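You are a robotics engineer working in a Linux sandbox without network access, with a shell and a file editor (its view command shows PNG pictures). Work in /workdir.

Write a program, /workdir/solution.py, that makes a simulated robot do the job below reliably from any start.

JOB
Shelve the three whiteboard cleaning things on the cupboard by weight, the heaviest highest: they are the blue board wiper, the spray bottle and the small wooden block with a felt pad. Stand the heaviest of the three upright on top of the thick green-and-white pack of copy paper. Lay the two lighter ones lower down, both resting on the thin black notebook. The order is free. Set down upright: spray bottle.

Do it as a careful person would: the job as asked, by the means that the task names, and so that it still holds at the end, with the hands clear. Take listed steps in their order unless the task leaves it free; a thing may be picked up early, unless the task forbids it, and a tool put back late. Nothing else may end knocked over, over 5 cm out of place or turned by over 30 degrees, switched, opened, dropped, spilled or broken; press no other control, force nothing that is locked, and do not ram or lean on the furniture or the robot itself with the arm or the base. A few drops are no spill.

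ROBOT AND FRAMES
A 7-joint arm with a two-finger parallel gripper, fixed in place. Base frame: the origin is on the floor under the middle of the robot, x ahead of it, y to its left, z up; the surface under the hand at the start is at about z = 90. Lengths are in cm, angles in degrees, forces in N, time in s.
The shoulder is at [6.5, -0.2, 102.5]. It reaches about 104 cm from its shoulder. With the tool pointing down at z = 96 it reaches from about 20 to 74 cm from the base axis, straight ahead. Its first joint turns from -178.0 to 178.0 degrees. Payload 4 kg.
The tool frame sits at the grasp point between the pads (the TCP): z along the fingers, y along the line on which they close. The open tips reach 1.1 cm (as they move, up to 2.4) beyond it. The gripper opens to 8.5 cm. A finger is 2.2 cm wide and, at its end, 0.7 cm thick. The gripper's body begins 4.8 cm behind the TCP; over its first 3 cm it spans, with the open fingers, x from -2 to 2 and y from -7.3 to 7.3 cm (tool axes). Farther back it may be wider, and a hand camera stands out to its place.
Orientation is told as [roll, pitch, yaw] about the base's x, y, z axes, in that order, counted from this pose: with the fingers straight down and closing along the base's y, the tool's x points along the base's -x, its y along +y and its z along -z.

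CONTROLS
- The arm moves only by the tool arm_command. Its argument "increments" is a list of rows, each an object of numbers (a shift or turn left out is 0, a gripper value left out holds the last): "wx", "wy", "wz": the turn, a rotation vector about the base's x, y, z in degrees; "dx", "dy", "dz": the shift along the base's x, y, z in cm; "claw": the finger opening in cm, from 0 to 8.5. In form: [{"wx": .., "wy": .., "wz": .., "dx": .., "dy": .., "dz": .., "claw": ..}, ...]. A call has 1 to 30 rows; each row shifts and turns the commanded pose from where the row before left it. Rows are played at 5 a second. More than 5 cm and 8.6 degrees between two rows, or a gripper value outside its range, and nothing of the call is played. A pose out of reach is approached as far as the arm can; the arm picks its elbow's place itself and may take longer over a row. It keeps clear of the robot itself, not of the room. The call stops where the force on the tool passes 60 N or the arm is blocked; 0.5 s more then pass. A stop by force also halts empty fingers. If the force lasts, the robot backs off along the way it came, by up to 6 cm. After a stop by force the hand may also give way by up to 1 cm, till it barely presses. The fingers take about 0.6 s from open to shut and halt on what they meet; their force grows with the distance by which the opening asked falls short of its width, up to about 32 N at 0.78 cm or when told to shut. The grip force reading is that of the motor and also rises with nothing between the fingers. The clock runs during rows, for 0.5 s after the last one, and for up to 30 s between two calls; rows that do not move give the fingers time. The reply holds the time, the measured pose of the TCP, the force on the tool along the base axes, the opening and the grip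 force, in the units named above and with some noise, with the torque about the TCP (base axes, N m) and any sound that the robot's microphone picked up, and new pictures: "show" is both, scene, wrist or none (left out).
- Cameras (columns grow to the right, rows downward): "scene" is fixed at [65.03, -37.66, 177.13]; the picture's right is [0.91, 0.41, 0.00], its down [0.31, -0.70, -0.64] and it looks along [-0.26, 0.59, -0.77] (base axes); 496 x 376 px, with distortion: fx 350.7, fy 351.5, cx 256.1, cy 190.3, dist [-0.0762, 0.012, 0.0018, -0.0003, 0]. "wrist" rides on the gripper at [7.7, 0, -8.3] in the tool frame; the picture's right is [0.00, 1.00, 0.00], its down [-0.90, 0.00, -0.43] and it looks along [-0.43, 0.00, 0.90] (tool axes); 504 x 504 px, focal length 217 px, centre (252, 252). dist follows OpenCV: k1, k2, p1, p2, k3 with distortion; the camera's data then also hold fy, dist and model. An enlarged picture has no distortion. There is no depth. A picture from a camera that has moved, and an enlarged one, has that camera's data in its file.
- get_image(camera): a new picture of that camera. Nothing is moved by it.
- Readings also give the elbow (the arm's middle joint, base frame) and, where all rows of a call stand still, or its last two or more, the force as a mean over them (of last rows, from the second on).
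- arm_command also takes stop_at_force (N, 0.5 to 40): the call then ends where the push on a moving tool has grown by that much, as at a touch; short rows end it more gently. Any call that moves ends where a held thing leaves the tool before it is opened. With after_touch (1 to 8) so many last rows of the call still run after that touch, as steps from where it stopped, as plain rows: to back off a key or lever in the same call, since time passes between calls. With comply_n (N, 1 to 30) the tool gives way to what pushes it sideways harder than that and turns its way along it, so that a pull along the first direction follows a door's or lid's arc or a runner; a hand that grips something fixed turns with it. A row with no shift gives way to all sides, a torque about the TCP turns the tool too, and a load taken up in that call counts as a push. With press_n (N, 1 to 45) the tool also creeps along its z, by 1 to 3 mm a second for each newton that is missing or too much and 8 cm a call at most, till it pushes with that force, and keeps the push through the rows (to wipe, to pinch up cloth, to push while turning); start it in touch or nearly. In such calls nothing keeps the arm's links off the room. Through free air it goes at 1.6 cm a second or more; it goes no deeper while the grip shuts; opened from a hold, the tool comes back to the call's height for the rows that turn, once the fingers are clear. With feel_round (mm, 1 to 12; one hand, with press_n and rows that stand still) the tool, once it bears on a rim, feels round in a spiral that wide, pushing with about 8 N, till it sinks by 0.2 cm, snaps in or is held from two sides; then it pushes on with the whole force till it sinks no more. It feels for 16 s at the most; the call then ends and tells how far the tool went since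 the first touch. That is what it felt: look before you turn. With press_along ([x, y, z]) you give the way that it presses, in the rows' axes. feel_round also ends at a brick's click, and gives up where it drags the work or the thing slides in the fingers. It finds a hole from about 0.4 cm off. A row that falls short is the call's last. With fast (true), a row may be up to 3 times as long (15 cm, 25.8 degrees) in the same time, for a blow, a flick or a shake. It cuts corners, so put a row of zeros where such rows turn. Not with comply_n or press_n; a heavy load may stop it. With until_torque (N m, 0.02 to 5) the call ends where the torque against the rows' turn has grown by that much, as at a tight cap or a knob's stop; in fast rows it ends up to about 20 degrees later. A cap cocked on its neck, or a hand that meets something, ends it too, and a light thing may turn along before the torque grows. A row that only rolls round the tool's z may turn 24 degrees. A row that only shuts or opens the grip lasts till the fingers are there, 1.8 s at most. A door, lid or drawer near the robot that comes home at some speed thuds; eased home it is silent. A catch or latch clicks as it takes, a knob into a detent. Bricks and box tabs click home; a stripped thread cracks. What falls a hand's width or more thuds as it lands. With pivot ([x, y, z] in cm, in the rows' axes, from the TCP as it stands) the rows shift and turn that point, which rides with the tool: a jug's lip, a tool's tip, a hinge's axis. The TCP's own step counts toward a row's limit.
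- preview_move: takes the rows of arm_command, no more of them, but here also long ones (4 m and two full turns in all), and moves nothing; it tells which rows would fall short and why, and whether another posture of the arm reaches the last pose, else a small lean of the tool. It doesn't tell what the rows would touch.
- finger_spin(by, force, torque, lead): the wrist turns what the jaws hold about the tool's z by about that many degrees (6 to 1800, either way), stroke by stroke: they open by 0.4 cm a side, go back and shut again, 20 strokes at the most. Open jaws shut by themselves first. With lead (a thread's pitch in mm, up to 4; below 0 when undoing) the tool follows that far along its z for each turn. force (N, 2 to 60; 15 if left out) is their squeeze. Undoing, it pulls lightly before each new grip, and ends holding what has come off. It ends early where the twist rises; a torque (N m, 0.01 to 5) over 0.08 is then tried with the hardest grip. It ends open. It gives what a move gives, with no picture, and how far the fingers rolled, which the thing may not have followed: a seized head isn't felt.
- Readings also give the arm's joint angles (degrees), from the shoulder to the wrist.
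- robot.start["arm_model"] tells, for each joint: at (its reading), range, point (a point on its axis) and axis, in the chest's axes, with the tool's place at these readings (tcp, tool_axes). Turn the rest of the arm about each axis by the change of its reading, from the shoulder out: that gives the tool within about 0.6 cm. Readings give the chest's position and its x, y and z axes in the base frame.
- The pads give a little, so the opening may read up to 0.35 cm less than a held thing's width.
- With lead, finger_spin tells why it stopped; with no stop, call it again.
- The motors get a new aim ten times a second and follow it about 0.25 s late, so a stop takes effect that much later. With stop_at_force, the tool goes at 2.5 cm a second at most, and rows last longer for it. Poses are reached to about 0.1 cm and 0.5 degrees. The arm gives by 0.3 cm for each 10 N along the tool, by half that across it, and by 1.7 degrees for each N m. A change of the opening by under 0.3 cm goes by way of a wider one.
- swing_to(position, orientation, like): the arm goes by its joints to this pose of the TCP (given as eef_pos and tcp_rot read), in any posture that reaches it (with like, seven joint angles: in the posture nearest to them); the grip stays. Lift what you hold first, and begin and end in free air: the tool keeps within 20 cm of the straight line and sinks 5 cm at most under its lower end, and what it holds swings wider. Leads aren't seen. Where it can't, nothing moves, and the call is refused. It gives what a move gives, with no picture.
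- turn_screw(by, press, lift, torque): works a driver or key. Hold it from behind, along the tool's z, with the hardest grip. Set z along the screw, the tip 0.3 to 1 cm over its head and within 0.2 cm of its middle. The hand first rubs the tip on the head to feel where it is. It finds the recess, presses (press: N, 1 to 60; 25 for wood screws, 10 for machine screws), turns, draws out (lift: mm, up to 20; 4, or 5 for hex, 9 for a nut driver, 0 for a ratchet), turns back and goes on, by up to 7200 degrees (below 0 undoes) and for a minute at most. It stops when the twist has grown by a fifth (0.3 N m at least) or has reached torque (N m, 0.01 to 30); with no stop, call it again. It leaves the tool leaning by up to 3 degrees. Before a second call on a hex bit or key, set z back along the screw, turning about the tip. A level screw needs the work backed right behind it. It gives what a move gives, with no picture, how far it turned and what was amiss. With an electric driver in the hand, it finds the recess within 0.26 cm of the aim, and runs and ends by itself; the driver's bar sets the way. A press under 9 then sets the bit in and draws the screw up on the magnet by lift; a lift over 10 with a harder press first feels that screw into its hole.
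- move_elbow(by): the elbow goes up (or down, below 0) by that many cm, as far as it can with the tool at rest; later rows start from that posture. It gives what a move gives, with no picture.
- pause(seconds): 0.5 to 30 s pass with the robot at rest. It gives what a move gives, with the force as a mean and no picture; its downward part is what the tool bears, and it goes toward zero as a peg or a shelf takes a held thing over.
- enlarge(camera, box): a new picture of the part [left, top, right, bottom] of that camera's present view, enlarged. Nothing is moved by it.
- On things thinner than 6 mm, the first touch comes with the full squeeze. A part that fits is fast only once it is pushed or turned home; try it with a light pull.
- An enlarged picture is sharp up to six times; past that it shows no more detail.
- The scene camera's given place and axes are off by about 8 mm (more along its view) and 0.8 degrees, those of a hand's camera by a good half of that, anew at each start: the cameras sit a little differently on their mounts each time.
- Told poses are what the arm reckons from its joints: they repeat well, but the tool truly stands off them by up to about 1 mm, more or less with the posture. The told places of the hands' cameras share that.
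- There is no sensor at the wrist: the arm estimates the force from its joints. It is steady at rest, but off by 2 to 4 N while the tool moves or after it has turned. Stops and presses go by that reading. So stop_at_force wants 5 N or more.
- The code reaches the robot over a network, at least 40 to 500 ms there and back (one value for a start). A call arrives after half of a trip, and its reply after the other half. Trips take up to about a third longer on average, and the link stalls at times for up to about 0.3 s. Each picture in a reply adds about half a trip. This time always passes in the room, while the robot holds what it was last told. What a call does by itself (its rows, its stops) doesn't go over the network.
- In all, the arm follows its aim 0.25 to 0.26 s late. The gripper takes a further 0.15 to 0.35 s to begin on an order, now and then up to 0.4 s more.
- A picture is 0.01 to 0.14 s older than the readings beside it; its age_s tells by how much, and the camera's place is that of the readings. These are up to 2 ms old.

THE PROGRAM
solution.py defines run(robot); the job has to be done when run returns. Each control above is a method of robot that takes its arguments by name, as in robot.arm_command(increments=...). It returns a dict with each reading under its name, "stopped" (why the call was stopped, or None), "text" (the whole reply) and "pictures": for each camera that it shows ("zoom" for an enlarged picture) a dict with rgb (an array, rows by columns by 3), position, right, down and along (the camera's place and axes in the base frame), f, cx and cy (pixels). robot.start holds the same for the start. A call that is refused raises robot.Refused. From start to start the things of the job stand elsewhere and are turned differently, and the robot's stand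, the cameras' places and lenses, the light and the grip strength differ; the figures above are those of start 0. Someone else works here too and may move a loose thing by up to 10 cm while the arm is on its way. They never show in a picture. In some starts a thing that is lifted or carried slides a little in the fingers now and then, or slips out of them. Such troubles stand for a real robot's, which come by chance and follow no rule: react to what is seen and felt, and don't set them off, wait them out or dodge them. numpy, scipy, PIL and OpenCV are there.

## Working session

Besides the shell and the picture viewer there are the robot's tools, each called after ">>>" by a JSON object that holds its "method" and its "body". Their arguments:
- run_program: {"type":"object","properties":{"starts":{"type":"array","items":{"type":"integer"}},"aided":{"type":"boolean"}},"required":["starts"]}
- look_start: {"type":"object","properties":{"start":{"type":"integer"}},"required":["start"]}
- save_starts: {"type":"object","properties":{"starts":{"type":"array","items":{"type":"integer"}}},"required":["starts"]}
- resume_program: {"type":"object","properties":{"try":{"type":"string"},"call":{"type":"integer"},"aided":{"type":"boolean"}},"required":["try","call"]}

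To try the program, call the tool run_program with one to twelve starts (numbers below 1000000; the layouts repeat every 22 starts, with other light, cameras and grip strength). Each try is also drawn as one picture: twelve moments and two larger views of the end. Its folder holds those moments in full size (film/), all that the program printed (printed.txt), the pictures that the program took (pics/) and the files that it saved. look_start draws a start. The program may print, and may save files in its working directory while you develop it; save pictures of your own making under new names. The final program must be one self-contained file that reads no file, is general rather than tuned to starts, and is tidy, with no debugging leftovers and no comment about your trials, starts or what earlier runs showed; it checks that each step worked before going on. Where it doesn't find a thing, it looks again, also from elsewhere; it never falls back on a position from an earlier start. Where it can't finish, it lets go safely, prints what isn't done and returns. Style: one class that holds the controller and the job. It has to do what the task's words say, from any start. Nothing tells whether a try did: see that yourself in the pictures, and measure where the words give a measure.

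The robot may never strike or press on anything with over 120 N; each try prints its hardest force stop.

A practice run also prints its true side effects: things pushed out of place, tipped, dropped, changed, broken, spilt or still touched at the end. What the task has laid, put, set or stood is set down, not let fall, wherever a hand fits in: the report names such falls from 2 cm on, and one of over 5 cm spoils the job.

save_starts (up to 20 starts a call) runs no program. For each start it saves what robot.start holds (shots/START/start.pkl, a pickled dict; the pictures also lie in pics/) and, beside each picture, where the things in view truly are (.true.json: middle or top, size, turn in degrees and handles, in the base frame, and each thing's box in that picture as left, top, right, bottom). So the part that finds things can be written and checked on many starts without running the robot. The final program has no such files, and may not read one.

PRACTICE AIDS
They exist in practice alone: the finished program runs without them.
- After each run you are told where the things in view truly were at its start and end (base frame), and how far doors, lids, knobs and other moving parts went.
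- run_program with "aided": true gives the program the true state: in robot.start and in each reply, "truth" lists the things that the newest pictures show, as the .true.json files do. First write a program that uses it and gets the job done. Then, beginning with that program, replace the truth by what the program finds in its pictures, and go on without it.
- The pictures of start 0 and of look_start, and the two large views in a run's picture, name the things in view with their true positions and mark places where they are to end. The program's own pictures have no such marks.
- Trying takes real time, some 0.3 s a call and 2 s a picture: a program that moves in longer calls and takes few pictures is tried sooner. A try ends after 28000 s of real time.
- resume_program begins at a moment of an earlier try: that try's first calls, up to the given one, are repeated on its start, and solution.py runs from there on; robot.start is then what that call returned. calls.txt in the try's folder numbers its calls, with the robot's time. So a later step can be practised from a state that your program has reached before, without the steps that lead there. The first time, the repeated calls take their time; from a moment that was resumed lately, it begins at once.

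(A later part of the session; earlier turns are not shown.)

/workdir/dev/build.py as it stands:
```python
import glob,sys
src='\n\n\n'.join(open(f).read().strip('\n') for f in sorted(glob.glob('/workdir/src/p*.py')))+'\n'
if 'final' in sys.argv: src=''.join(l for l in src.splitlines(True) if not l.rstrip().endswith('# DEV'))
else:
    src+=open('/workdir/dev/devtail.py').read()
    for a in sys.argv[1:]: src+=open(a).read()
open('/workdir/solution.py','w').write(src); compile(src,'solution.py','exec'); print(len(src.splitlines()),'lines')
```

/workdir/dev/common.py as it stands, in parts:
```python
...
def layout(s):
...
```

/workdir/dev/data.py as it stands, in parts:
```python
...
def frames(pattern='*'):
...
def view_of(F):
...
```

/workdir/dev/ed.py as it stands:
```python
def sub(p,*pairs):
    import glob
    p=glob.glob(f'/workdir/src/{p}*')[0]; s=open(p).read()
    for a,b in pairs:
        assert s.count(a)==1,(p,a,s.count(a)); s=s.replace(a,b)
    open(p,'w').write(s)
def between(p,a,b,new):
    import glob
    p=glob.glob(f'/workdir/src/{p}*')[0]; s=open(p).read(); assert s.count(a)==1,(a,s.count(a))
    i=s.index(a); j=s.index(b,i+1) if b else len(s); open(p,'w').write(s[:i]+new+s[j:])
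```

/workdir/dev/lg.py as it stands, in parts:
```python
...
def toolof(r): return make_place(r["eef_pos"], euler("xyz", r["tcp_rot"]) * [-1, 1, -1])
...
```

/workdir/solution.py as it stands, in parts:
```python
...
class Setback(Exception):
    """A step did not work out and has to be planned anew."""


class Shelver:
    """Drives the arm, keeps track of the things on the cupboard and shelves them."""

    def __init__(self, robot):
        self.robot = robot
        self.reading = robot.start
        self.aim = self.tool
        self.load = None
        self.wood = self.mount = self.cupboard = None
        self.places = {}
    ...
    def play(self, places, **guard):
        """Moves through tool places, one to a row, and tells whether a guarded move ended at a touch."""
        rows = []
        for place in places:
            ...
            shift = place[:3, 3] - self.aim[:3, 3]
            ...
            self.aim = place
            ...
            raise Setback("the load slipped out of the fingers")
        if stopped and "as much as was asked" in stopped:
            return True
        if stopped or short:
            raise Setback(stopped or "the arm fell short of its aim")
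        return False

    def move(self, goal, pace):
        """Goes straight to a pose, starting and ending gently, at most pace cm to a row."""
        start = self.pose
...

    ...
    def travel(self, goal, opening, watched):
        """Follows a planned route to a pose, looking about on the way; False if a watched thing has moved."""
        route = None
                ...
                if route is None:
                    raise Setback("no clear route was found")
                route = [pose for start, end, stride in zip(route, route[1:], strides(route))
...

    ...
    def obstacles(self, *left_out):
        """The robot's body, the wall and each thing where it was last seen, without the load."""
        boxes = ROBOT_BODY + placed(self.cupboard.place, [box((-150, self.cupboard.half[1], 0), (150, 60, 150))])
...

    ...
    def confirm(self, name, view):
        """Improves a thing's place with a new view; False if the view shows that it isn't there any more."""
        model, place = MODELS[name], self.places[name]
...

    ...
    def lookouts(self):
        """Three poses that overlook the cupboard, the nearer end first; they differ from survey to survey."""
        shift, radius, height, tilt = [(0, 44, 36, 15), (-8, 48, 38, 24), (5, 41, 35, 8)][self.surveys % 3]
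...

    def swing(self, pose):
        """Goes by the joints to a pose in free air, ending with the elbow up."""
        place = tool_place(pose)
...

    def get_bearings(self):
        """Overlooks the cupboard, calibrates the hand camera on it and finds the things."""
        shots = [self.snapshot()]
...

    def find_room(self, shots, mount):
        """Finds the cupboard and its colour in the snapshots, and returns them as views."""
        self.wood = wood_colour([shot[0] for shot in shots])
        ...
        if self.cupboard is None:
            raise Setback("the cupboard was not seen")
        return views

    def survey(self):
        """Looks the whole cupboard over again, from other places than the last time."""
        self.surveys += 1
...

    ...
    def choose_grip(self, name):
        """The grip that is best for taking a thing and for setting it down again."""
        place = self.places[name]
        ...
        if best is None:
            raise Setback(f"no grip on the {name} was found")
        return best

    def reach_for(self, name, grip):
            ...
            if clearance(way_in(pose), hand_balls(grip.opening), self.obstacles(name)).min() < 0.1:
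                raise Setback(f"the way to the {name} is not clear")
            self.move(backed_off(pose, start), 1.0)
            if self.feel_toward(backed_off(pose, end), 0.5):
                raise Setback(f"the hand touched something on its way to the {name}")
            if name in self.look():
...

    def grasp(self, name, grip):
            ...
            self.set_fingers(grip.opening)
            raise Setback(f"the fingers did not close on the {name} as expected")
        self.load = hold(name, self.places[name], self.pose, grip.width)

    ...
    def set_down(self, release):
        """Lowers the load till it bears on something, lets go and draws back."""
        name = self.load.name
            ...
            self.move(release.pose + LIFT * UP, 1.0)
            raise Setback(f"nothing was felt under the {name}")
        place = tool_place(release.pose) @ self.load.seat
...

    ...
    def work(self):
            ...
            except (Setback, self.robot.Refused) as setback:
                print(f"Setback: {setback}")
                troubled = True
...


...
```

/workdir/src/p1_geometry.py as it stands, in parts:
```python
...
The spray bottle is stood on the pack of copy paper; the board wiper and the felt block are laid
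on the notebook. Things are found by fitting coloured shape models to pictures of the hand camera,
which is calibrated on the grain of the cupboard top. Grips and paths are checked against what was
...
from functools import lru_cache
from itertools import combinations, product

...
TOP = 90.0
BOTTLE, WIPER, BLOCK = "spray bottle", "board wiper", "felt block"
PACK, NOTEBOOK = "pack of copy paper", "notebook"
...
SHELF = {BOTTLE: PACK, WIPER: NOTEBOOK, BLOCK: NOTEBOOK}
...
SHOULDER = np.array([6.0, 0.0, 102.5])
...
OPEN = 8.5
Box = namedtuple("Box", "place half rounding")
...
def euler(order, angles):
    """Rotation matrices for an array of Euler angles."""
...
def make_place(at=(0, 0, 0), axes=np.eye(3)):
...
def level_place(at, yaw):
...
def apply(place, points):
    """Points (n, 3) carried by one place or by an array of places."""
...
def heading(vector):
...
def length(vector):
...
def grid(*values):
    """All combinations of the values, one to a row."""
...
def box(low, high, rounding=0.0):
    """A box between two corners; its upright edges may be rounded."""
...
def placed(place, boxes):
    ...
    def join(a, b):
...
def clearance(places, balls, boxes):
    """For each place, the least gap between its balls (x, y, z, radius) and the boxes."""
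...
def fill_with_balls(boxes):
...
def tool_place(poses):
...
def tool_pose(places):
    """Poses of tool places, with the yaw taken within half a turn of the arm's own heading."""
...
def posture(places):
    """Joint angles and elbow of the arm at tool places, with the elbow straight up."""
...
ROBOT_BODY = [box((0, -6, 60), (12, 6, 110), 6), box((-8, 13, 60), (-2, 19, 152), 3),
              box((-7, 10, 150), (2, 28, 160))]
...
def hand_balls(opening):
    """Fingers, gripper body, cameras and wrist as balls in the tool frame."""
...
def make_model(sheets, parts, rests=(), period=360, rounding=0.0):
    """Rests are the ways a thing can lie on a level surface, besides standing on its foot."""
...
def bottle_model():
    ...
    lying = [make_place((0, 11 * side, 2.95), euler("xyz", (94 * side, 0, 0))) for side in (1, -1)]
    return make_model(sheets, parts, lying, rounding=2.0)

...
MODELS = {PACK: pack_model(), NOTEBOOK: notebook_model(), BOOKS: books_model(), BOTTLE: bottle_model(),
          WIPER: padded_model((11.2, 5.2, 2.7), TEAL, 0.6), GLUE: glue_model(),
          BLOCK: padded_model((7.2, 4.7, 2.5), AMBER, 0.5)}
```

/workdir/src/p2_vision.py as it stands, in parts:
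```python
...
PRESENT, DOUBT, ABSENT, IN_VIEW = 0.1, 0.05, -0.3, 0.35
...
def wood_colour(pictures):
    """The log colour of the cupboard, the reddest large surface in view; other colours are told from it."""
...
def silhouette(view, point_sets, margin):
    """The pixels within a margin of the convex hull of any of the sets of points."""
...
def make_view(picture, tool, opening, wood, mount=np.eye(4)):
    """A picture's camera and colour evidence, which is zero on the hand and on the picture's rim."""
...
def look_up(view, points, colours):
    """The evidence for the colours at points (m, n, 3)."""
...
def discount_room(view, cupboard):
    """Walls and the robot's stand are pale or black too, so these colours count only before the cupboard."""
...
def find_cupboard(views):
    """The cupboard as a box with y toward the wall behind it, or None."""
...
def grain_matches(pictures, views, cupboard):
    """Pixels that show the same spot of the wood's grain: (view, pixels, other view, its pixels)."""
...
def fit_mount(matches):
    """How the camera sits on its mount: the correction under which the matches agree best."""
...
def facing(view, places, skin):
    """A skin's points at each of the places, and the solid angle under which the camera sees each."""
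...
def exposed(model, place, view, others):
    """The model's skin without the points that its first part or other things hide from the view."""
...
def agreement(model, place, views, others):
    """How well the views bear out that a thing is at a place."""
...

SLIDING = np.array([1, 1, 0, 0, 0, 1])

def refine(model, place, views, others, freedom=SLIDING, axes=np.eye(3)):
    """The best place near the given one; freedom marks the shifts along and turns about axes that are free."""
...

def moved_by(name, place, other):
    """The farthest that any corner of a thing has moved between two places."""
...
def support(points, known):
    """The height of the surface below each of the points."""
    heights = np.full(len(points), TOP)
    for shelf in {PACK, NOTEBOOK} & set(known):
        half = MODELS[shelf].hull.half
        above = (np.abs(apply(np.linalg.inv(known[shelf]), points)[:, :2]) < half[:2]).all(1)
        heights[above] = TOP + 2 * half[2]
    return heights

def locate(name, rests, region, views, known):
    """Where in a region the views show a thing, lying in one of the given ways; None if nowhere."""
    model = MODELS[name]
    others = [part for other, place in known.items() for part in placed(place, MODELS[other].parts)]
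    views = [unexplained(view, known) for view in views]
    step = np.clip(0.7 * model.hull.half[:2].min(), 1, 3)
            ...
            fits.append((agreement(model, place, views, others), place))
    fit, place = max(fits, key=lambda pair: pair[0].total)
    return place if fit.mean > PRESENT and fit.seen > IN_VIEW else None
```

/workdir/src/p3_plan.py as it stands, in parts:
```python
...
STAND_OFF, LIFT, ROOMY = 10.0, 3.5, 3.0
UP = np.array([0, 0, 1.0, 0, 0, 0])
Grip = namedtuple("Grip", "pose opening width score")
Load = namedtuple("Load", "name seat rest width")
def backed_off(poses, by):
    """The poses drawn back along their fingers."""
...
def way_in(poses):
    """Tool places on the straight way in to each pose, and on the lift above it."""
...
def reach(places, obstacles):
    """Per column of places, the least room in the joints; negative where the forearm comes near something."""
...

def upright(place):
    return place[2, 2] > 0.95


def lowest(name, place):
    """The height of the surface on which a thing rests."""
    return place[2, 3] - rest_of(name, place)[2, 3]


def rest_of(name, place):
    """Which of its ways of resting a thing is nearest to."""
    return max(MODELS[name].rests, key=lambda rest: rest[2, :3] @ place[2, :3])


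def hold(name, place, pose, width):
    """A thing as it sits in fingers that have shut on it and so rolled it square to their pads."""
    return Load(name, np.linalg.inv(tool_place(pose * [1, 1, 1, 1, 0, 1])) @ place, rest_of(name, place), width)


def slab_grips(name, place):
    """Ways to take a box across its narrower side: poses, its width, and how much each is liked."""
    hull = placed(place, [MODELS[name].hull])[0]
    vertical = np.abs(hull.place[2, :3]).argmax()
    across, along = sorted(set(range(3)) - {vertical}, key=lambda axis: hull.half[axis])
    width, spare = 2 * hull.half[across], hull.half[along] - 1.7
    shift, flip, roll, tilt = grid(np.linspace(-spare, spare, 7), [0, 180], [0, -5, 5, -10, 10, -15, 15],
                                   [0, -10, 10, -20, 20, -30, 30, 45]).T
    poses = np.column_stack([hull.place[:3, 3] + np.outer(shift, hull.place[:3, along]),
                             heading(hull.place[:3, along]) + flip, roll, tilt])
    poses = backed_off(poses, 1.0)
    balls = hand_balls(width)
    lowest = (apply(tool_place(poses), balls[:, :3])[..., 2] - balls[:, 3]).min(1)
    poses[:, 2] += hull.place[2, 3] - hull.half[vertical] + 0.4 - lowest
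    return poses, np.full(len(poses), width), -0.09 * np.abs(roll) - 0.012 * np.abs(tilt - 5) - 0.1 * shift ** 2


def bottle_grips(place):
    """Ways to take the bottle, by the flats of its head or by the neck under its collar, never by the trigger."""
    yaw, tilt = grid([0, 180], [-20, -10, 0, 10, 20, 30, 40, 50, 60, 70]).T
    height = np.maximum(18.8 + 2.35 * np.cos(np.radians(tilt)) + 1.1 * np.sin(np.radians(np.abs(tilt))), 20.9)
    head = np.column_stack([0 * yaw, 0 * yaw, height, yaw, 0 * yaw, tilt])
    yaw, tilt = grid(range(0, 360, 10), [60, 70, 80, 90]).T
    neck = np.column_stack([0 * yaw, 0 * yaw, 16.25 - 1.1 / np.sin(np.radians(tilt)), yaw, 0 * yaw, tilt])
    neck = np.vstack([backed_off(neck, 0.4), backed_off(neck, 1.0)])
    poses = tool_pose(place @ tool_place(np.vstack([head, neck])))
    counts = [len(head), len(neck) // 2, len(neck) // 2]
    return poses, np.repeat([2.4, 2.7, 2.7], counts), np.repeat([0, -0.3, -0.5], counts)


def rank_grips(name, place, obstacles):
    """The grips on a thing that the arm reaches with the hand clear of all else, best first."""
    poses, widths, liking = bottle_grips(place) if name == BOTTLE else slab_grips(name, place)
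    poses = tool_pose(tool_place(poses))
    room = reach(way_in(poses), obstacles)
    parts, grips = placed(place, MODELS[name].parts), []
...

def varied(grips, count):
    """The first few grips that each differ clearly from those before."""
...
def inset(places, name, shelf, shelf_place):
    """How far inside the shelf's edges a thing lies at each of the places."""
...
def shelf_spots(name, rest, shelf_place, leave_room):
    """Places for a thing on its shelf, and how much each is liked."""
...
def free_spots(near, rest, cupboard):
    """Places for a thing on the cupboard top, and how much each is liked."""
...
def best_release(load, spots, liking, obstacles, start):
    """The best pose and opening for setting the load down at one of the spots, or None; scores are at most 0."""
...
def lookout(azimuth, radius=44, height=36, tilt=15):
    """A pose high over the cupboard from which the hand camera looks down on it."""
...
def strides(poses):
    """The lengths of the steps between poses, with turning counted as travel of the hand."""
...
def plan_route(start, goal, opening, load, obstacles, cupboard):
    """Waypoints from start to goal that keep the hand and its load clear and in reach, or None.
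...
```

>>> {"method": "resume_program", "body": {"try": "runs/009_start5", "call": 23, "aided": true}}

```text
start 5: the program ran to its end; ended at 66 s after 19 calls; force stops 0; side effects: spray tipped; picture: runs/010_start5/film.png
truly, at the start (base frame, cm): alcohol spray bottle middle [22.7, 51.3, 101.2], turned -142.0 degrees; ream of paper middle [66.1, 7.6, 92.6], turned -145.0 degrees; felt cleaning block middle [15.8, 30.5, 91.2], turned -69.0 degrees; notebook middle [44.8, 32.2, 90.6], turned 55.0 degrees; board wiper middle [7.0, 47.3, 91.3], turned 98.0 degrees; glue stick middle [22.8, 41.2, 94.8], turned 45.0 degrees
truly, at the end (base frame, cm): alcohol spray bottle middle [28.4, 61.4, 92.2], turned 179.0 degrees; ream of paper middle [66.1, 7.6, 92.6], turned -145.0 degrees; notebook middle [44.8, 32.2, 90.6], turned 55.0 degrees; board wiper middle [7.0, 47.3, 91.3], turned 98.0 degrees; glue stick middle [22.8, 41.2, 94.8], turned 45.0 degrees; book middle [18.7, 58.1, 101.7], turned -44.0 degrees; book middle [16.3, 60.5, 101.7], turned -45.0 degrees; book middle [13.7, 63.1, 101.7], turned -45.0 degrees; alcohol spray bottle trigger middle [31.6, 68.1, 91.6], turned to -0.0 degrees (shut 0.0, open 20.0)
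truly, parts that move: alcohol spray bottle trigger turns from 0 (shut) to 20 (open) degrees: -0 at the start, -0 to -0 on the way, -0 at the end
51.3 [ 22.2  50.5 108.6] 2.81 [23.1, 51.0, 104.8] 0 
52.1 [ 22.6  50.4 108.7] 2.81 [23.5, 50.9, 104.8] 0 
52.9 [ 23.1  50.1 108.8] 2.81 [24.0, 50.6, 104.9] 0 
53.6 [ 23.5  50.  108.8] 2.81 [24.4, 50.5, 104.9] 0 
54.4 [ 23.9  49.8 108.8] 2.81 [24.8, 50.2, 104.9] 1 
55.2 [ 24.4  49.6 108.8] 2.81 [25.2, 50.0, 105.0] 1 
55.9 [ 24.8  49.4 108.9] 2.81 [25.7, 49.8, 105.0] 0 
56.7 [ 25.2  49.1 108.9] 2.81 [26.1, 49.6, 105.0] 0 
57.4 [ 25.6  49.  109.1] 2.81 [26.5, 49.4, 105.2] 0 
58.2 [ 26.   48.8 109. ] 2.81 [27.0, 49.1, 105.1] 0 
59.0 [ 26.4  48.7 109. ] 2.81 [27.4, 49.0, 105.2] 1 
59.8 [ 26.9  48.4 109.2] 2.81 [27.8, 48.7, 105.3] 0 
60.5 [ 27.3  48.2 109.2] 2.81 [28.3, 48.5, 105.3] 0 
61.3 [ 27.7  48.1 109.2] 2.81 [28.7, 48.3, 105.3] 0 
62.2 [ 28.1  47.9 109.2] 2.81 [29.1, 48.2, 105.3] 0 
63.0 [ 28.5  47.7 109.3] 2.81 [29.5, 47.9, 105.4] 0 
63.7 [ 29.   47.5 109.3] 2.81 [30.0, 47.8, 105.4] 1 
64.5 [ 29.4  47.3 109.6] 2.85 [28.6, 53.6, 101.0] 40 
stopped in row 1: the held thing left the tool; th
65.6 [ 29.8  47.1 109.4] 0.0 [28.4, 61.4, 92.2] 95 
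clock: 65.6
eef_pos: [29.81, 47.12, 109.39]
tcp_rot: [0.1, 80.1, -75.4]
ft_force: [-3.5, 0.2, 0.8]
ft_torque: [0.01, -0.09, -0.28]
grip_width: 0.0
grip_force: 33.5
joint angles: [23.3, 25.7, -7.7, 119.6, -95.5, 70.2, 145.3]
elbow: [22.9, 6.7, 140.39]
joints allow a turn about the tool's z of: [320.0, -30.0]
chest position: [-0.0, 0.02, 102.48]
chest axes: [[1.0, 0.0, 0.0], [0.0, 1.0, 0.0], [0.0, 0.0, 1.0]]
stopped in row 1: the held thing left the tool; the commanded pose is now the measured one
```

```bash
cd /workdir/dev && python3 - <<'EOF'
from common import *
for s in range(22):
    W,cup=layout(s); wall=placed(cup.place,[box((-150,23.2,0),(150,40,150))]); n=BOTTLE
    ob=ROBOT_BODY+wall+[placed(W[k],[MODELS[k].hull])[0] for k in W if k!=n]
    P,w,l=bottle_grips(W[n]); P=P[w==2.4]; room=reach(way_in(P),ob); c=clearance(way_in(P),hand_balls(3.5),ob).min(0)
    ok=(room>0); o=np.argsort(np.abs(P[:,5])); print(s,'r%.0f'%length(W[n][:2,3]-SHOULDER[:2]),' '.join('t%.0f(%.0f,%.1f)'%(P[i,5],room[i],c[i]) for i in o[ok[o]][:7]))
EOF
```

```text
0 r52 t10(12,2.1) t-10(12,2.1) t20(18,2.2) t-20(18,2.2)
1 r63 t20(21,7.6) t30(38,9.5) t40(26,10.6) t50(11,10.5) t60(6,10.4) t70(13,10.4)
2 r69 t40(10,5.5) t50(25,4.1) t60(25,1.9) t70(22,-1.0)
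3 r69 
4 r59 t40(5,5.4) t50(8,5.7) t60(9,5.9) t70(8,6.1)
5 r53 t10(10,0.6) t-10(10,0.6) t-20(16,0.5) t20(16,0.5)
6 r55 t-10(5,-0.5) t10(10,-0.5) t20(28,-0.7) t-20(10,-0.7) t30(28,-0.7) t40(21,-0.7) t50(18,-1.0)
7 r65 
8 r58 t10(0,4.7) t-10(0,4.7) t-20(19,4.4) t20(19,4.4) t30(33,3.8) t40(18,3.2) t50(11,2.2)
9 r70 t30(23,2.4) t40(35,3.8) t50(22,3.7) t60(16,3.6) t70(20,3.6)
10 r75 t40(5,2.3) t50(25,2.2) t60(38,2.2) t70(15,2.1)
11 r56 t-10(8,4.8) t10(8,4.8) t20(26,4.7) t-20(14,4.7) t30(9,4.6) t40(5,4.3)
12 r61 t20(20,9.3) t-20(17,12.9) t30(36,11.3) t40(32,12.4) t50(29,12.3) t60(29,12.2) t70(25,12.2)
13 r64 t20(19,0.3) t-20(1,3.9) t30(39,2.4) t40(28,4.0) t50(15,3.9) t60(11,3.8) t70(17,3.8)
14 r55 t10(11,9.4) t20(30,9.5) t30(25,9.3) t40(18,9.0) t50(9,8.8) t60(7,6.4) t70(5,3.7)
15 r72 
16 r69 t30(25,4.0) t40(37,5.4) t50(25,5.3) t60(20,5.2) t70(24,4.6)
17 r67 t20(3,1.5) t-20(1,1.5) t30(33,1.2) t40(31,0.9) t50(17,0.4) t60(12,-0.3) t70(17,-0.6)
18 r63 t-20(15,5.0) t20(18,2.1) t30(36,3.9) t40(34,4.8) t50(28,4.7) t60(27,4.7) t70(27,4.6)
19 r72 t30(8,1.3) t40(30,2.0) t50(32,1.9) t60(27,1.8) t70(29,1.8)
20 r64 t-20(7,8.9) t20(16,8.9) t30(39,9.2) t40(32,9.4) t50(21,9.3) t60(18,9.3) t70(23,9.3)
21 r55 t10(3,8.0) t-10(3,8.2) t-20(15,8.1) t20(15,8.1) t30(24,7.9) t40(29,7.7) t50(32,7.6)
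```

```bash
cd /workdir/dev && cat > inhand.py <<'EOF'
from data import *
from multiprocessing import Pool
cv2.setNumThreads(1)
def one(F):
    if not(F['R']['grip_force']>8 and F['R']['grip_width']>1): return []
    out=[]; T=toolof(F['R'])
    for n in SHELF:
        if n not in F['fresh']: continue
        P=F['T'][n]
        if length(P[:2,3]-T[:2,3])>4: continue
        if n==BOTTLE: P=P@make_place((-.15,0,0))
        v=view_of(F); ax=level_place((0,0,0),tool_pose(T)[3])[:3,:3]; r=[]
        for fr in ([0,0,1,0,0,0],[0,0,1,0,1,0],[1,0,1,0,0,0],[1,0,1,0,1,0]):
            p=refine(MODELS[n],make_place((0,0,1))@P,[v],[],np.array(fr),ax); r+=[p[2,3]-P[2,3],np.degrees(np.arccos(p[2,2]))]
        out.append((n+(' neck' if tool_pose(T)[5]>55 else ''),r+[agreement(MODELS[n],p,[v],[]).mean]))
    return out
with Pool(2) as p: R=sum(p.imap(one,frames()),[])
for n in sorted({r[0] for r in R}):
    A=np.array([r[1] for r in R if r[0]==n]); print(n,len(A)); print(np.percentile(A,[0,10,50,90,100],axis=0))
EOF
export OMP_NUM_THREADS=1 OPENBLAS_NUM_THREADS=1; python3 inhand.py
```

```text
board wiper 22
[[-1.01  0.   -1.04  0.86 -1.23  0.   -1.26  0.09  0.21]
 [-0.86  0.   -0.94  1.09 -0.97  0.   -1.05  0.61  0.7 ]
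 [-0.59  0.   -0.5   5.76 -0.69  0.   -0.67  4.09  0.93]
 [ 0.27  0.    1.06 19.85 -0.46  0.    0.26 11.02  0.97]
 [ 0.76  0.    1.13 21.6   0.59  0.    1.11 21.77  0.98]]
felt block 15
[[-1.47  0.   -1.89  0.78 -2.64  0.   -1.68  0.25 -0.98]
 [-0.93  0.   -1.44  3.66 -2.31  0.   -1.33  0.86  0.34]
 [-0.42  0.   -0.05  7.39 -0.74  0.   -0.88  7.13  0.65]
 [ 0.14  0.    0.23 29.64 -0.37  0.    0.17 46.72  0.8 ]
 [ 0.53  0.    0.33 35.6  -0.03  0.    0.36 55.95  0.89]]
spray bottle 11
[[-0.53  0.   -0.6   0.45 -0.73  0.   -0.24  0.11  0.36]
 [-0.46  0.   -0.42  0.49  0.19  0.    0.25  0.31  0.54]
 [ 0.07  0.    0.65  1.59  0.89  0.    0.64  4.23  0.6 ]
 [ 0.38  0.    1.01  2.64  1.61  0.    2.7   6.87  0.69]
 [ 0.44  0.    1.18  3.39  1.89  0.    2.75  7.32  0.7 ]]
spray bottle neck 8
[[-0.18  0.   -0.66  0.56 -0.67  0.   -0.43  0.23  0.13]
 [-0.05  0.   -0.28  0.61 -0.45  0.   -0.22  1.13  0.17]
 [ 0.36  0.    0.07  1.84 -0.06  0.    0.31  3.06  0.3 ]
 [ 1.15  0.    1.03  3.75  0.38  0.    1.97 13.23  0.49]
 [ 1.47  0.    1.12  4.65  0.69  0.    2.61 16.39  0.6 ]]
```

```bash
cd /workdir/dev && python3 - <<'EOF'
from ed import *
between('p3','def upright(place)','def varied(','''def hold(name, place, pose, width):
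    """A thing as it sits in the shut fingers, which roll a box square to their pads."""
    if name == BOTTLE:
        return Load(name, np.linalg.inv(tool_place(pose)) @ place, np.eye(4), width)
    return Load(name, np.linalg.inv(tool_place(pose * [1, 1, 1, 1, 0, 1])) @ place, rest_of(name, place), width)


def slab_grips(name, place):
    """Ways to take a box from above: poses, the width between the fingers, and how much each is liked."""
    hull = placed(place, [MODELS[name].hull])[0]
    vertical = np.abs(hull.place[2, :3]).argmax()
    for across, along in permutations(set(range(3)) - {vertical}):
        width, spare = 2 * hull.half[across], max(hull.half[along] - 1.7, 0)
        if width > OPEN - 1:
            continue
        shift, raised, flip, roll, tilt = grid(np.linspace(-spare, spare, 7 if spare > 1 else 3), [0, 0.7, 1.3],
                                               [0, 180], range(-15, 16, 5), [0, -10, 10, -20, 20, -30, 30, 45]).T
        poses = backed_off(np.column_stack([hull.place[:3, 3] + np.outer(shift, hull.place[:3, along]),
                                            heading(hull.place[:3, along]) + flip, roll, tilt]), 1.0)
        balls = hand_balls(width)
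        tips = (apply(tool_place(poses), balls[:, :3])[..., 2] - balls[:, 3]).min(1)
        poses[:, 2] += ground(name, place) + 0.4 + raised - tips
        liking = -0.09 * np.abs(roll) - 0.012 * np.abs(tilt - 5) - 0.1 * shift ** 2 - 2 * raised
        yield tool_pose(tool_place(poses)), width, liking


def bottle_grips(place):
    """Ways to take the bottle, by the flats of its head or by the neck under its collar, never by the trigger.

    Steep grips are liked best, since out of them a slipping bottle drops onto its foot.
    """
    if upright(place):
        yaw, tilt = grid([0, 180], range(-25, 71, 5)).T
        height = np.maximum(18.8 + 2.35 * np.cos(np.radians(tilt)) + 1.1 * np.sin(np.radians(np.abs(tilt))), 20.9)
        head = np.column_stack([0 * yaw, 0 * yaw, height, yaw, 0 * yaw, tilt])
        yield tool_pose(place @ tool_place(head)), 2.4, -0.025 * np.abs(tilt)
    yaw, tilt = grid(range(0, 360, 10), [60, 70, 80, 90] + [100, 115, -60, -75, -90, -105] * (not upright(place))).T
    neck = np.column_stack([0 * yaw, 0 * yaw, 16.1 - 1.1 / np.abs(np.sin(np.radians(tilt))), yaw, 0 * yaw, tilt])
    for shallower in (0.4, 1.0, 1.4):
        yield tool_pose(place @ tool_place(backed_off(neck, shallower))), 2.7, np.full(len(neck), -2.2 - shallower / 2)


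def rank_grips(name, place, obstacles, floor):
    """The grips on a thing that the arm reaches with the hand clear of all else, best first."""
    parts, plays, grips = placed(place, MODELS[name].parts), np.array([0.55, 0.8, 1.1, 1.6, 2.4]), []
    for poses, width, liking in bottle_grips(place) if name == BOTTLE else slab_grips(name, place):
        room = reach(way_in(poses), obstacles)
        some = (room > 0) & (np.abs(poses[:, 4]) < 50)
        way, openings = way_in(poses)[:, some], np.minimum(width + 2 * plays, OPEN)
        around = np.array([clearance(way, hand_balls(opening), obstacles).min(0) for opening in openings])
        own = np.array([clearance(way[:6], hand_balls(opening), parts).min(0) for opening in openings])
        if name == BOTTLE:
            own = np.minimum(own, 2 * clearance(way[0], hand_balls(width), parts[2:4]))
        scores = (2 * np.sqrt(np.clip(around, 0, ROOMY)) + 1.5 * np.sqrt(np.clip(own, 0, 1.6)) + 0.01 * plays[:, None]
                  + np.minimum(room[some], 15) / 15 + liking[some])
        scores[(around < 0.3) | (own < 0.35) | (clearance(way[0], hand_balls(width), floor) < 0.3)] = -np.inf
        grips += [Grip(pose, openings[best], width, score)
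                  for pose, best, score in zip(poses[some], scores.argmax(0), scores.max(0)) if score > -np.inf]
    return sorted(grips, key=lambda grip: -grip.score)


def righting(load, pose, obstacles, floor):
    """Poses that raise a fallen bottle about the edge of its foot, as far as there is room, and their score."""
    place = tool_place(pose) @ load.seat
    lean, hinge = np.arccos(place[2, 2]), np.cross(place[:3, 2], [0, 0, 1])
    around = np.linspace(0, 2 * np.pi, 25)
    rim = np.column_stack([3.8 * np.cos(around), 2.3 * np.sin(around), 0 * around])
    edge = min(apply(place, rim), key=lambda point: point[2])
    shares, body, options = np.linspace(0, 1, 20), fill_with_balls(MODELS[BOTTLE].parts), []
    for twist in range(-90, 91, 30):
        turns = Rotation.from_rotvec(np.outer(shares * lean, hinge / length(hinge))).as_matrix()
        places = level_place(edge, twist * shares ** 2) @ make_place(axes=turns) @ make_place(-edge) @ place
        places[:, 2, 3] += edge[2] + 0.3 * shares - apply(places, rim)[..., 2].min(1)
        tools = places @ np.linalg.inv(load.seat)
        poses, room = tool_pose(tools), reach(tools[None], obstacles + floor)
        hand, own = clearance(tools, hand_balls(load.width), obstacles + floor), clearance(places, body, obstacles)
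        smooth = np.append(True, strides(poses) < 8)
        count = max(np.cumprod(smooth & (room > 0) & (hand > min(hand[0] - 0.1, 1))
                               & (own > min(own[0] - 0.3, 0.5))).sum(), 1)
        score = -3 * np.sin(min(lean * (1 - shares[count - 1]), np.pi / 2)) - 0.005 * abs(twist)
        options.append((poses[:count], score))
    return max(options, key=lambda option: option[1])


''')
sub('p1',('import combinations, product','import combinations, permutations, product'))
s=open('/workdir/src/p1_geometry.py').read().rstrip('\n')+'''


def upright(place):
    return place[2, 2] > 0.95


def rest_of(name, place):
    """Which of its ways of resting a thing is nearest to."""
    return max(MODELS[name].rests, key=lambda rest: rest[2, :3] @ place[2, :3])


def ground(name, place):
    """The height of the surface on which a thing rests."""
    return place[2, 3] - rest_of(name, place)[2, 3]


def solids(places):
    """The boxes that make up the things at their places."""
    return [part for name, place in places.items() for part in placed(place, MODELS[name].parts)]
'''
open('/workdir/src/p1_geometry.py','w').write(s)
sub('p1',('''    return make_model(sheets, parts, lying, rounding=2.0)''','''    leaning = [make_place((0, 8 * side, 1.9), euler("xyz", (50 * side, 0, 0))) for side in (1, -1)]
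    return make_model(sheets, parts, lying + leaning, rounding=2.0)'''))
between('p2','SLIDING =','def moved_by','''def refine(model, place, views, others, tumbled=False):
    """The best place near the given one. Only a tumbled thing may change its height and its lean."""
    rng = np.random.default_rng(0)
    if tumbled:
        scale, tries = np.array([1, 1, 1, 5, 5, 12]), 120
    else:
        scale, tries = np.array([1, 1, 0, 0, 0, 70 / length(model.hull.half[:2] if upright(place) else model.hull.half)]), 30
    for steps in ((1.2, 1.0, 0.7, 0.5, 0.4), (0.4, 0.3, 0.2, 0.12, 0.07, 0.04)):
        skins = [(view, exposed(model, place, view, others)) for view in views]
        for step in np.repeat(steps, 1 + tumbled):
            moves = np.vstack([np.zeros(6), rng.uniform(-step, step, (tries, 6))]) * scale
            pivot = place @ model.hull.place if tumbled else make_place((place @ model.hull.place)[:3, 3])
            places = pivot @ make_place(moves[:, :3], euler("xyz", moves[:, 3:])) @ np.linalg.inv(pivot) @ place
            scores = np.zeros(len(places))
            for view, skin in skins:
                if len(skin.points):
                    points, weights = facing(view, places, skin)
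                    scores += (look_up(view, points, skin.colours) * weights).sum(1)
            place = places[scores.argmax()]
    return place


def settle(name, place, views, others):
    """Refines a place; a fallen bottle may lean on anything, which takes several views to tell."""
    return refine(MODELS[name], place, views, others, name == BOTTLE and not upright(place) and len(views) > 2)


''')
sub('p2',('''    for shelf in {PACK, NOTEBOOK} & set(known):
        half = MODELS[shelf].hull.half
        above = (np.abs(apply(np.linalg.inv(known[shelf]), points)[:, :2]) < half[:2]).all(1)
        heights[above] = TOP + 2 * half[2]
''','''    for name in filter(known.__contains__, (NOTEBOOK, PACK, WIPER)):
        half = MODELS[name].hull.half
        above = (np.abs(apply(np.linalg.inv(known[name]), points)[:, :2]) < half[:2]).all(1)
        heights[above & upright(known[name])] = known[name][2, 3] + 2 * half[2]
'''),('''    model = MODELS[name]
    others = [part for other, place in known.items() for part in placed(place, MODELS[other].parts)]
''','''    model, others = MODELS[name], solids(known)
'''),('''    fit, place = max(fits, key=lambda pair: pair[0].total)
''','''    _, place = max(fits, key=lambda pair: pair[0].total * (1.15 if upright(pair[1]) else 1))
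    place = settle(name, place, views, others)
    fit = agreement(model, place, views, others)
'''))
EOF
cat > ../src/p4_job.py <<'EOF'
# ----------------------------------------------------------------------------------------- the job

HOP, TOUCH, HIGH = 25.0, 6.0, TOP + 32
TRIES = 8


class Setback(Exception):
    """A step did not work out and has to be planned anew."""


class Shelver:
    """Drives the arm, keeps track of the things on the cupboard and shelves them."""

    def __init__(self, robot):
        self.robot = robot
        self.reading = robot.start
        self.aim = self.tool
        self.load = None
        self.wood = self.mount = self.cupboard = None
        self.places = {}
        self.lost = set(MODELS)
        self.sightings = {name: [] for name in MODELS}
        self.stowed = set()
        self.surveys = 0

    # ---- moving

    @property
    def tool(self):
        return make_place(self.reading["eef_pos"], euler("xyz", self.reading["tcp_rot"]) * [-1, 1, -1])

    @property
    def pose(self):
        return tool_pose(self.aim)

    @property
    def opening(self):
        return float(np.clip(round(self.reading["grip_width"], 1), 0, OPEN))

    def play(self, poses, **guard):
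        """Moves through poses, one to a row, and tells whether it got to the last; a touch ends it earlier."""
        rows = []
        for place in tool_place(poses):
            turn = Rotation.from_matrix(place[:3, :3] @ self.aim[:3, :3].T).as_rotvec(degrees=True)
            shift = place[:3, 3] - self.aim[:3, 3]
            rows.append(dict(zip(("dx", "dy", "dz", "wx", "wy", "wz"), map(float, (*shift, *turn)))))
            self.aim = place
        self.reading = self.robot.arm_command(increments=rows, **guard)
        stopped, miss = self.reading["stopped"] or "", self.tool - self.aim
        arrived = not stopped and length(miss[:3, 3]) < 0.7 and np.abs(miss[:3, :3]).max() < 0.05
        if not arrived:
            self.aim = self.tool
        if self.load and ("left the tool" in stopped or self.opening < 1):
            name = self.load.name
            self.lose(name)
            raise Setback(f"the {name} slipped out of the fingers")
        if not arrived and "as much as was asked" not in stopped and "left the tool" not in stopped:
            raise Setback(stopped or "the arm fell short of its aim")
        return arrived

    def move(self, goal, pace):
        """Goes straight to a pose, starting and ending gently, at most pace cm to a row."""
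        while True:
            step = goal - self.pose
            rows = max(1.6 * length(step[:3]) / pace, 1.6 * np.abs(step[3:]).sum() / min(8, 4 * pace), 2)
            calls = np.ceil(rows / 30)
            eased = (1 - np.cos(np.linspace(0, np.pi, int(np.ceil(rows / calls)) + 1)[1:])) / 2
            if self.play(self.pose + np.outer(eased / calls, step)) and calls == 1:
                return

    def feel_toward(self, goal, pace):
        """Creeps toward a pose and tells whether it met something; a touch counts if it recurs at the same spot."""
        touched = None
        while True:
            rows = int(np.clip(np.ceil(strides([self.pose, goal])[0] / pace), 2, 30))
            if self.play(np.linspace(self.pose, goal, rows + 1)[1:], stop_at_force=TOUCH):
                return False
            if touched is not None and length(self.pose[:3] - touched) < 0.3:
                return True
            touched = self.pose[:3]

    def set_fingers(self, opening):
        self.reading = self.robot.arm_command(increments=[{"claw": float(opening)}, {}])

    def travel(self, goal, watched=()):
        """Follows a planned route to a pose, looking about on the way; False if a watched thing has moved."""
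        while True:
            route = plan_route(self.pose, goal, self.opening, self.load, self.obstacles(), self.cupboard)
            if route is None:
                raise Setback("no clear route was found")
            hops = [np.linspace(start, end, int(stride / HOP) + 2)[1:]
                    for start, end, stride in zip(route, route[1:], strides(route))]
            for pose in np.vstack(hops):
                self.move(pose, 1.5 if self.load else 4.0)
                moved = self.look()
                if moved:
                    break
            if moved & set(watched):
                return False
            if np.allclose(pose, goal):
                return True

    def withdraw(self):
        """Draws the hand back along its fingers, as far as there is room, and looks at what it leaves."""
        poses = np.array([backed_off(self.pose, by) for by in np.linspace(0, STAND_OFF, 11)])
        places, obstacles = tool_place(poses), self.obstacles()
        gaps, room = clearance(places, hand_balls(self.opening), obstacles), reach(places[None], obstacles)
        clear = np.cumprod((gaps > min(gaps[0], 1) - 0.9) & (room > min(room[0], 0) - 2) & (poses[:, 2] < HIGH + 6))
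        if clear.sum() > 1:
            self.move(poses[clear.sum() - 1], 1.5)
        self.look()

    def swing(self, pose):
        """Goes by the joints to a pose in free air, ending with the elbow up."""
        place = tool_place(pose)
        angles = Rotation.from_matrix(place[:3, :3] * [-1, 1, -1]).as_euler("xyz", degrees=True)
        try:
            self.reading = self.robot.swing_to(position=pose[:3].tolist(), orientation=angles.tolist(),
                                               like=posture(place)[0].tolist())
            self.aim = self.tool
        except self.robot.Refused:
            self.move(pose, 4.0)

    # ---- seeing

    def last_seen(self, *left_out):
        return {name: place for name, place in self.places.items() if name not in left_out}

    def known(self, *left_out):
        return self.last_seen(*self.lost, *left_out)

    def obstacles(self, *left_out):
        """The robot's body, the wall and each thing where it was last seen, without the load."""
        wall = placed(self.cupboard.place, [box((-150, self.cupboard.half[1], 0), (150, 60, 150))])
        return ROBOT_BODY + wall + solids(self.last_seen(self.load and self.load.name, *left_out))

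    def surroundings(self, name):
        """The obstacles round a thing, and the boxes that it rests on."""
        body = placed(self.places[name], MODELS[name].parts)[-1].place[None, :3, 3]
        under = {other: place for other, place in self.known(name).items()
                 if TOP < support(body, {other: place})[0] < body[0, 2]}
        return self.obstacles(name, *under), [self.cupboard] + solids(under)

    def lose(self, name):
        """Notes that a thing is no longer where it was thought to be; a load is presumed to have dropped."""
        if self.load and name == self.load.name:
            place = self.tool @ self.load.seat
            place[2, 3] += support(place[None, :3, 3], self.known(name))[0] - ground(name, place)
            self.places[name], self.load = place, None
        self.lost.add(name)
        self.sightings[name] = []

    def snapshot(self):
        return self.robot.get_image(camera="wrist")["pictures"]["wrist"], self.tool, self.opening

    def look(self):
        """Takes a picture, follows the things in it and returns the names of those that have moved."""
        view = make_view(*self.snapshot(), self.wood, self.mount)
        discount_room(view, self.cupboard)
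        held = {self.load.name: self.tool @ self.load.seat} if self.load else {}
        self.places.update(held)
        view.evidence[:, silhouette(view, map(corners, solids(held)), 8)] = 0
        moved = {name for name in self.known(*held) if not self.confirm(name, view)}
        for name in moved:
            self.lose(name)
        for name in self.lost:
            self.sightings[name] = self.sightings[name][-4:] + [view]
        for name in filter(moved.__contains__, MODELS):
            self.find_nearby(name)
        return moved

    def confirm(self, name, view):
        """Improves a thing's place with a new view; False if the view shows that it isn't there any more."""
        model, place, others = MODELS[name], self.places[name], solids(self.last_seen(name))
        before = agreement(model, place, [view], others)
        if before.seen < IN_VIEW:
            return True
        fitted = refine(model, place, [view], others)
        after = agreement(model, fitted, [view], others)
        self.trace("confirm", name, before, after, moved_by(name, place, fitted))  # DEV
        gain = (after.mean - before.mean) * min(before.seen, after.seen)
        if after.mean < ABSENT or (gain > 0.2 and moved_by(name, place, fitted) > 1.5):
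            return False
        self.sightings[name] = self.sightings[name][-4:] + [view]
        self.places[name] = settle(name, place, self.sightings[name], others)
        return True

    def find(self, name, rests, region):
        place = locate(name, rests, region, self.sightings[name], self.known())
        self.trace("find", name, place)  # DEV
        if place is not None:
            self.places[name] = place
            self.lost.discard(name)

    def find_nearby(self, name):
        """Searches for a thing that has been shifted a little."""
        place = self.places[name]
        self.find(name, [rest_of(name, place)], Box(make_place(place[:3, 3]), np.full(3, 13.0), 0.0))

    def find_lost(self):
        """Searches the whole cupboard; after the first time also for things that have fallen over."""
        for name in filter(self.lost.__contains__, MODELS):
            self.find(name, MODELS[name].rests if self.surveys else MODELS[name].rests[:1], self.cupboard)

    def find_room(self, shots, mount):
        """Finds the cupboard and its colour in the snapshots, and returns them as views."""
        self.wood = wood_colour([shot[0] for shot in shots])
        views = [make_view(*shot, self.wood, mount) for shot in shots]
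        self.cupboard = find_cupboard(views)
        if self.cupboard is None:
            raise Setback("the cupboard was not seen")
        return views

    def lookouts(self):
        """Three poses that overlook the cupboard, the nearer end first; they differ from survey to survey."""
        shift, *stance = [(0, 44, 36, 15), (-8, 48, 38, 24), (5, 41, 35, 8)][self.surveys % 3]
        spots = apply(self.cupboard.place, np.outer([-0.55, 0, 0.55], [self.cupboard.half[0], 0, 0]))
        poses = [lookout(azimuth, *stance) for azimuth in np.clip(heading(spots - SHOULDER) + shift, -76, 76)]
        return min(poses, poses[::-1], key=lambda order: length(order[0][:2] - self.pose[:2]))

    def get_bearings(self):
        """Overlooks the cupboard, calibrates the hand camera on it and finds the things."""
        shots = [self.snapshot()]
        self.move(self.pose + max(HIGH - self.pose[2], 0) * UP, 3.0)
        self.swing(lookout(np.clip(heading(self.pose[:3] - SHOULDER), -35, 35)))
        shots.append(self.snapshot())
        self.find_room(shots, np.eye(4))
        for pose in self.lookouts():
            self.move(pose, 4.0)
            shots.append(self.snapshot())
        views = self.find_room(shots, np.eye(4))
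        mount = fit_mount(grain_matches([shot[0] for shot in shots], views, self.cupboard))
        views = self.find_room(shots, mount)
        for view in views:
            discount_room(view, self.cupboard)
        self.mount, self.sightings = mount, {name: views for name in MODELS}
        self.find_lost()

    def survey(self):
        """Looks the whole cupboard over again, from other places than the last time."""
        self.surveys += 1
        for pose in self.lookouts():
            self.travel(pose)
            if self.opening < OPEN - 0.5:
                self.set_fingers(OPEN)
        self.find_lost()

    # ---- shelving

    def shelved(self, name):
        """Whether a thing has been set down and the pictures show it wholly on its shelf, the bottle upright."""
        shelf = SHELF[name]
        if name not in self.stowed or {name, shelf} & self.lost:
            return False
        place = self.places[name]
        return inset(place, name, shelf, self.places[shelf]) > 0 and (name != BOTTLE or upright(place))

    def choose_release(self, load, start):
        """How to set a load on its shelf, leaving room for what is still to come there; None if it can't be."""
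        shelf = SHELF[load.name]
        waiting = [name for name in SHELF if name != load.name and SHELF[name] == shelf and not self.shelved(name)]
        spots = shelf_spots(load.name, load.rest, self.places[shelf], bool(waiting))
        return best_release(load, *spots, self.obstacles(load.name, shelf), start)

    def choose_grip(self, name):
        """The grip that is best for taking a thing and for setting it down again."""
        place, best, best_score = self.places[name], None, -np.inf
        for grip in varied(rank_grips(name, place, *self.surroundings(name)), 25):
            if grip.score <= best_score:
                break
            load = hold(name, place, grip.pose, grip.width)
            release = self.choose_release(load, grip.pose)
            score = grip.score + (release.score if release else -5)
            if name == BOTTLE and not upright(place):
                score += righting(load, grip.pose, *self.surroundings(name))[1]
            if score > best_score:
                best, best_score = grip, score
        if best is None:
            self.lose(name)
            raise Setback(f"no grip on the {name} was found")
        return best

    def reach_for(self, name, grip):
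        """Brings the open fingers round a thing, steering by pictures."""
        in_thing = np.linalg.inv(self.places[name]) @ tool_place(grip.pose)
        self.set_fingers(grip.opening)
        if not self.travel(backed_off(grip.pose, STAND_OFF), [name]):
            raise Setback(f"the {name} is no longer where it was")
        for left in np.linspace(STAND_OFF, 0, 5)[1:]:
            pose = tool_pose(self.places[name] @ in_thing)
            if clearance(way_in(pose), hand_balls(grip.opening), self.obstacles(name)).min() < 0:
                raise Setback(f"the way to the {name} is not clear")
            if self.feel_toward(backed_off(pose, left), 0.5):
                raise Setback(f"the hand touched something on its way to the {name}")
            if name in self.look():
                raise Setback(f"the {name} is no longer where it was")

    def pick_up(self, name):
        """Takes a thing, checks by the fingers' width that they hold it, and lifts it."""
        grip = self.choose_grip(name)
        self.trace("grip", name, grip)  # DEV
        self.reach_for(name, grip)
        self.set_fingers(0)
        self.stowed.discard(name)
        if abs(self.opening - grip.width) > 0.8:
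            self.set_fingers(grip.opening)
            self.lose(name)
            raise Setback(f"the fingers did not close on the {name} as expected")
        self.load = hold(name, self.places[name], self.pose, grip.width)
        if name == BOTTLE and not upright(self.places[name]):
            for pose in righting(self.load, self.pose, *self.surroundings(name))[0][1:]:
                self.move(pose, 1.5)
        self.move(self.pose + LIFT * UP, 0.8)

    def set_down(self, release):
        """Lowers the load till it bears on something, lets go and draws back."""
        name = self.load.name
        if not self.feel_toward(release.pose - 1.2 * UP, 0.25):
            self.move(release.pose + LIFT * UP, 1.0)
            raise Setback(f"nothing was felt under the {name}")
        self.places[name], self.sightings[name], self.load = tool_place(release.pose) @ self.load.seat, [], None
        self.stowed.add(name)
        self.set_fingers(release.opening)
        self.withdraw()

    def put_away(self, aside=False):
        """Carries the load to its shelf, or else to a free part of the cupboard top, and sets it down there."""
        name = self.load.name
        for _ in range(TRIES):
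            release = None if aside or SHELF[name] in self.lost else self.choose_release(self.load, self.pose)
            if release is None:
                spots = free_spots(self.tool @ self.load.seat, self.load.rest, self.cupboard)
                release = best_release(self.load, *spots, self.obstacles(), self.pose)
            self.trace("release", name, release)  # DEV
            if release and self.travel(release.pose + LIFT * UP, MODELS):
                self.set_down(release)
                return
        raise Setback(f"no spot for the {name} was found")

    def shelve(self, name):
        """One try at getting a thing onto its shelf."""
        if {name, SHELF[name]} & self.lost:
            self.survey()
        missing = {name, SHELF[name]} & self.lost
        if missing:
            raise Setback(f"not seen: {', '.join(sorted(missing))}")
        if not self.shelved(name):
            self.pick_up(name)
            self.put_away()

    def let_go(self):
        """Lowers the load straight down till it bears on whatever is below, and opens the fingers."""
        below = ground(self.load.name, self.tool @ self.load.seat) - TOP
        try:
            self.feel_toward(self.pose - (below + 1.2) * UP, 0.25)
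        finally:
            self.lose(self.load.name)
            self.set_fingers(min(self.opening + 2, OPEN))

    def succeeds(self, step, *arguments):
        try:
            step(*arguments)
            return True
        except (Setback, self.robot.Refused) as setback:
            print(f"Setback: {setback}")
            return False

    def attempt(self, step, *arguments):
        """Carries out a step; after a setback, it frees the hand and gets it clear."""
        if self.succeeds(step, *arguments) or self.mount is None:
            return
        if self.load and self.succeeds(self.put_away, True):
            return
        if self.load:
            self.succeeds(self.let_go)
        self.succeeds(self.withdraw)

    def work(self):
        for _ in range(3):
            if self.mount is None:
                self.attempt(self.get_bearings)
        tries = dict.fromkeys(SHELF, 0 if self.mount is not None else TRIES)

        def due():
            return [name for name in SHELF if tries[name] < TRIES and not self.shelved(name)]

        if due() and self.lost:
            self.attempt(self.survey)
        while due():
            name = min(due(), key=lambda name: tries[name] // 4)
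            tries[name] += 1
            self.attempt(self.shelve, name)
            if not due():
                self.attempt(self.survey)
        for name in SHELF:
            print(f"The {name} is on the {SHELF[name]}." if self.shelved(name)
                  else f"Not done: the {name} is not known to be on the {SHELF[name]}.")


def run(robot):
    Shelver(robot).work()
EOF
cat >> devtail.py <<'EOF'
import builtins as _b
def print(*a):
    if not str(a[0]).startswith("The "): _b.print(*a)
EOF
python3 build.py
```

```text
1324 lines
```

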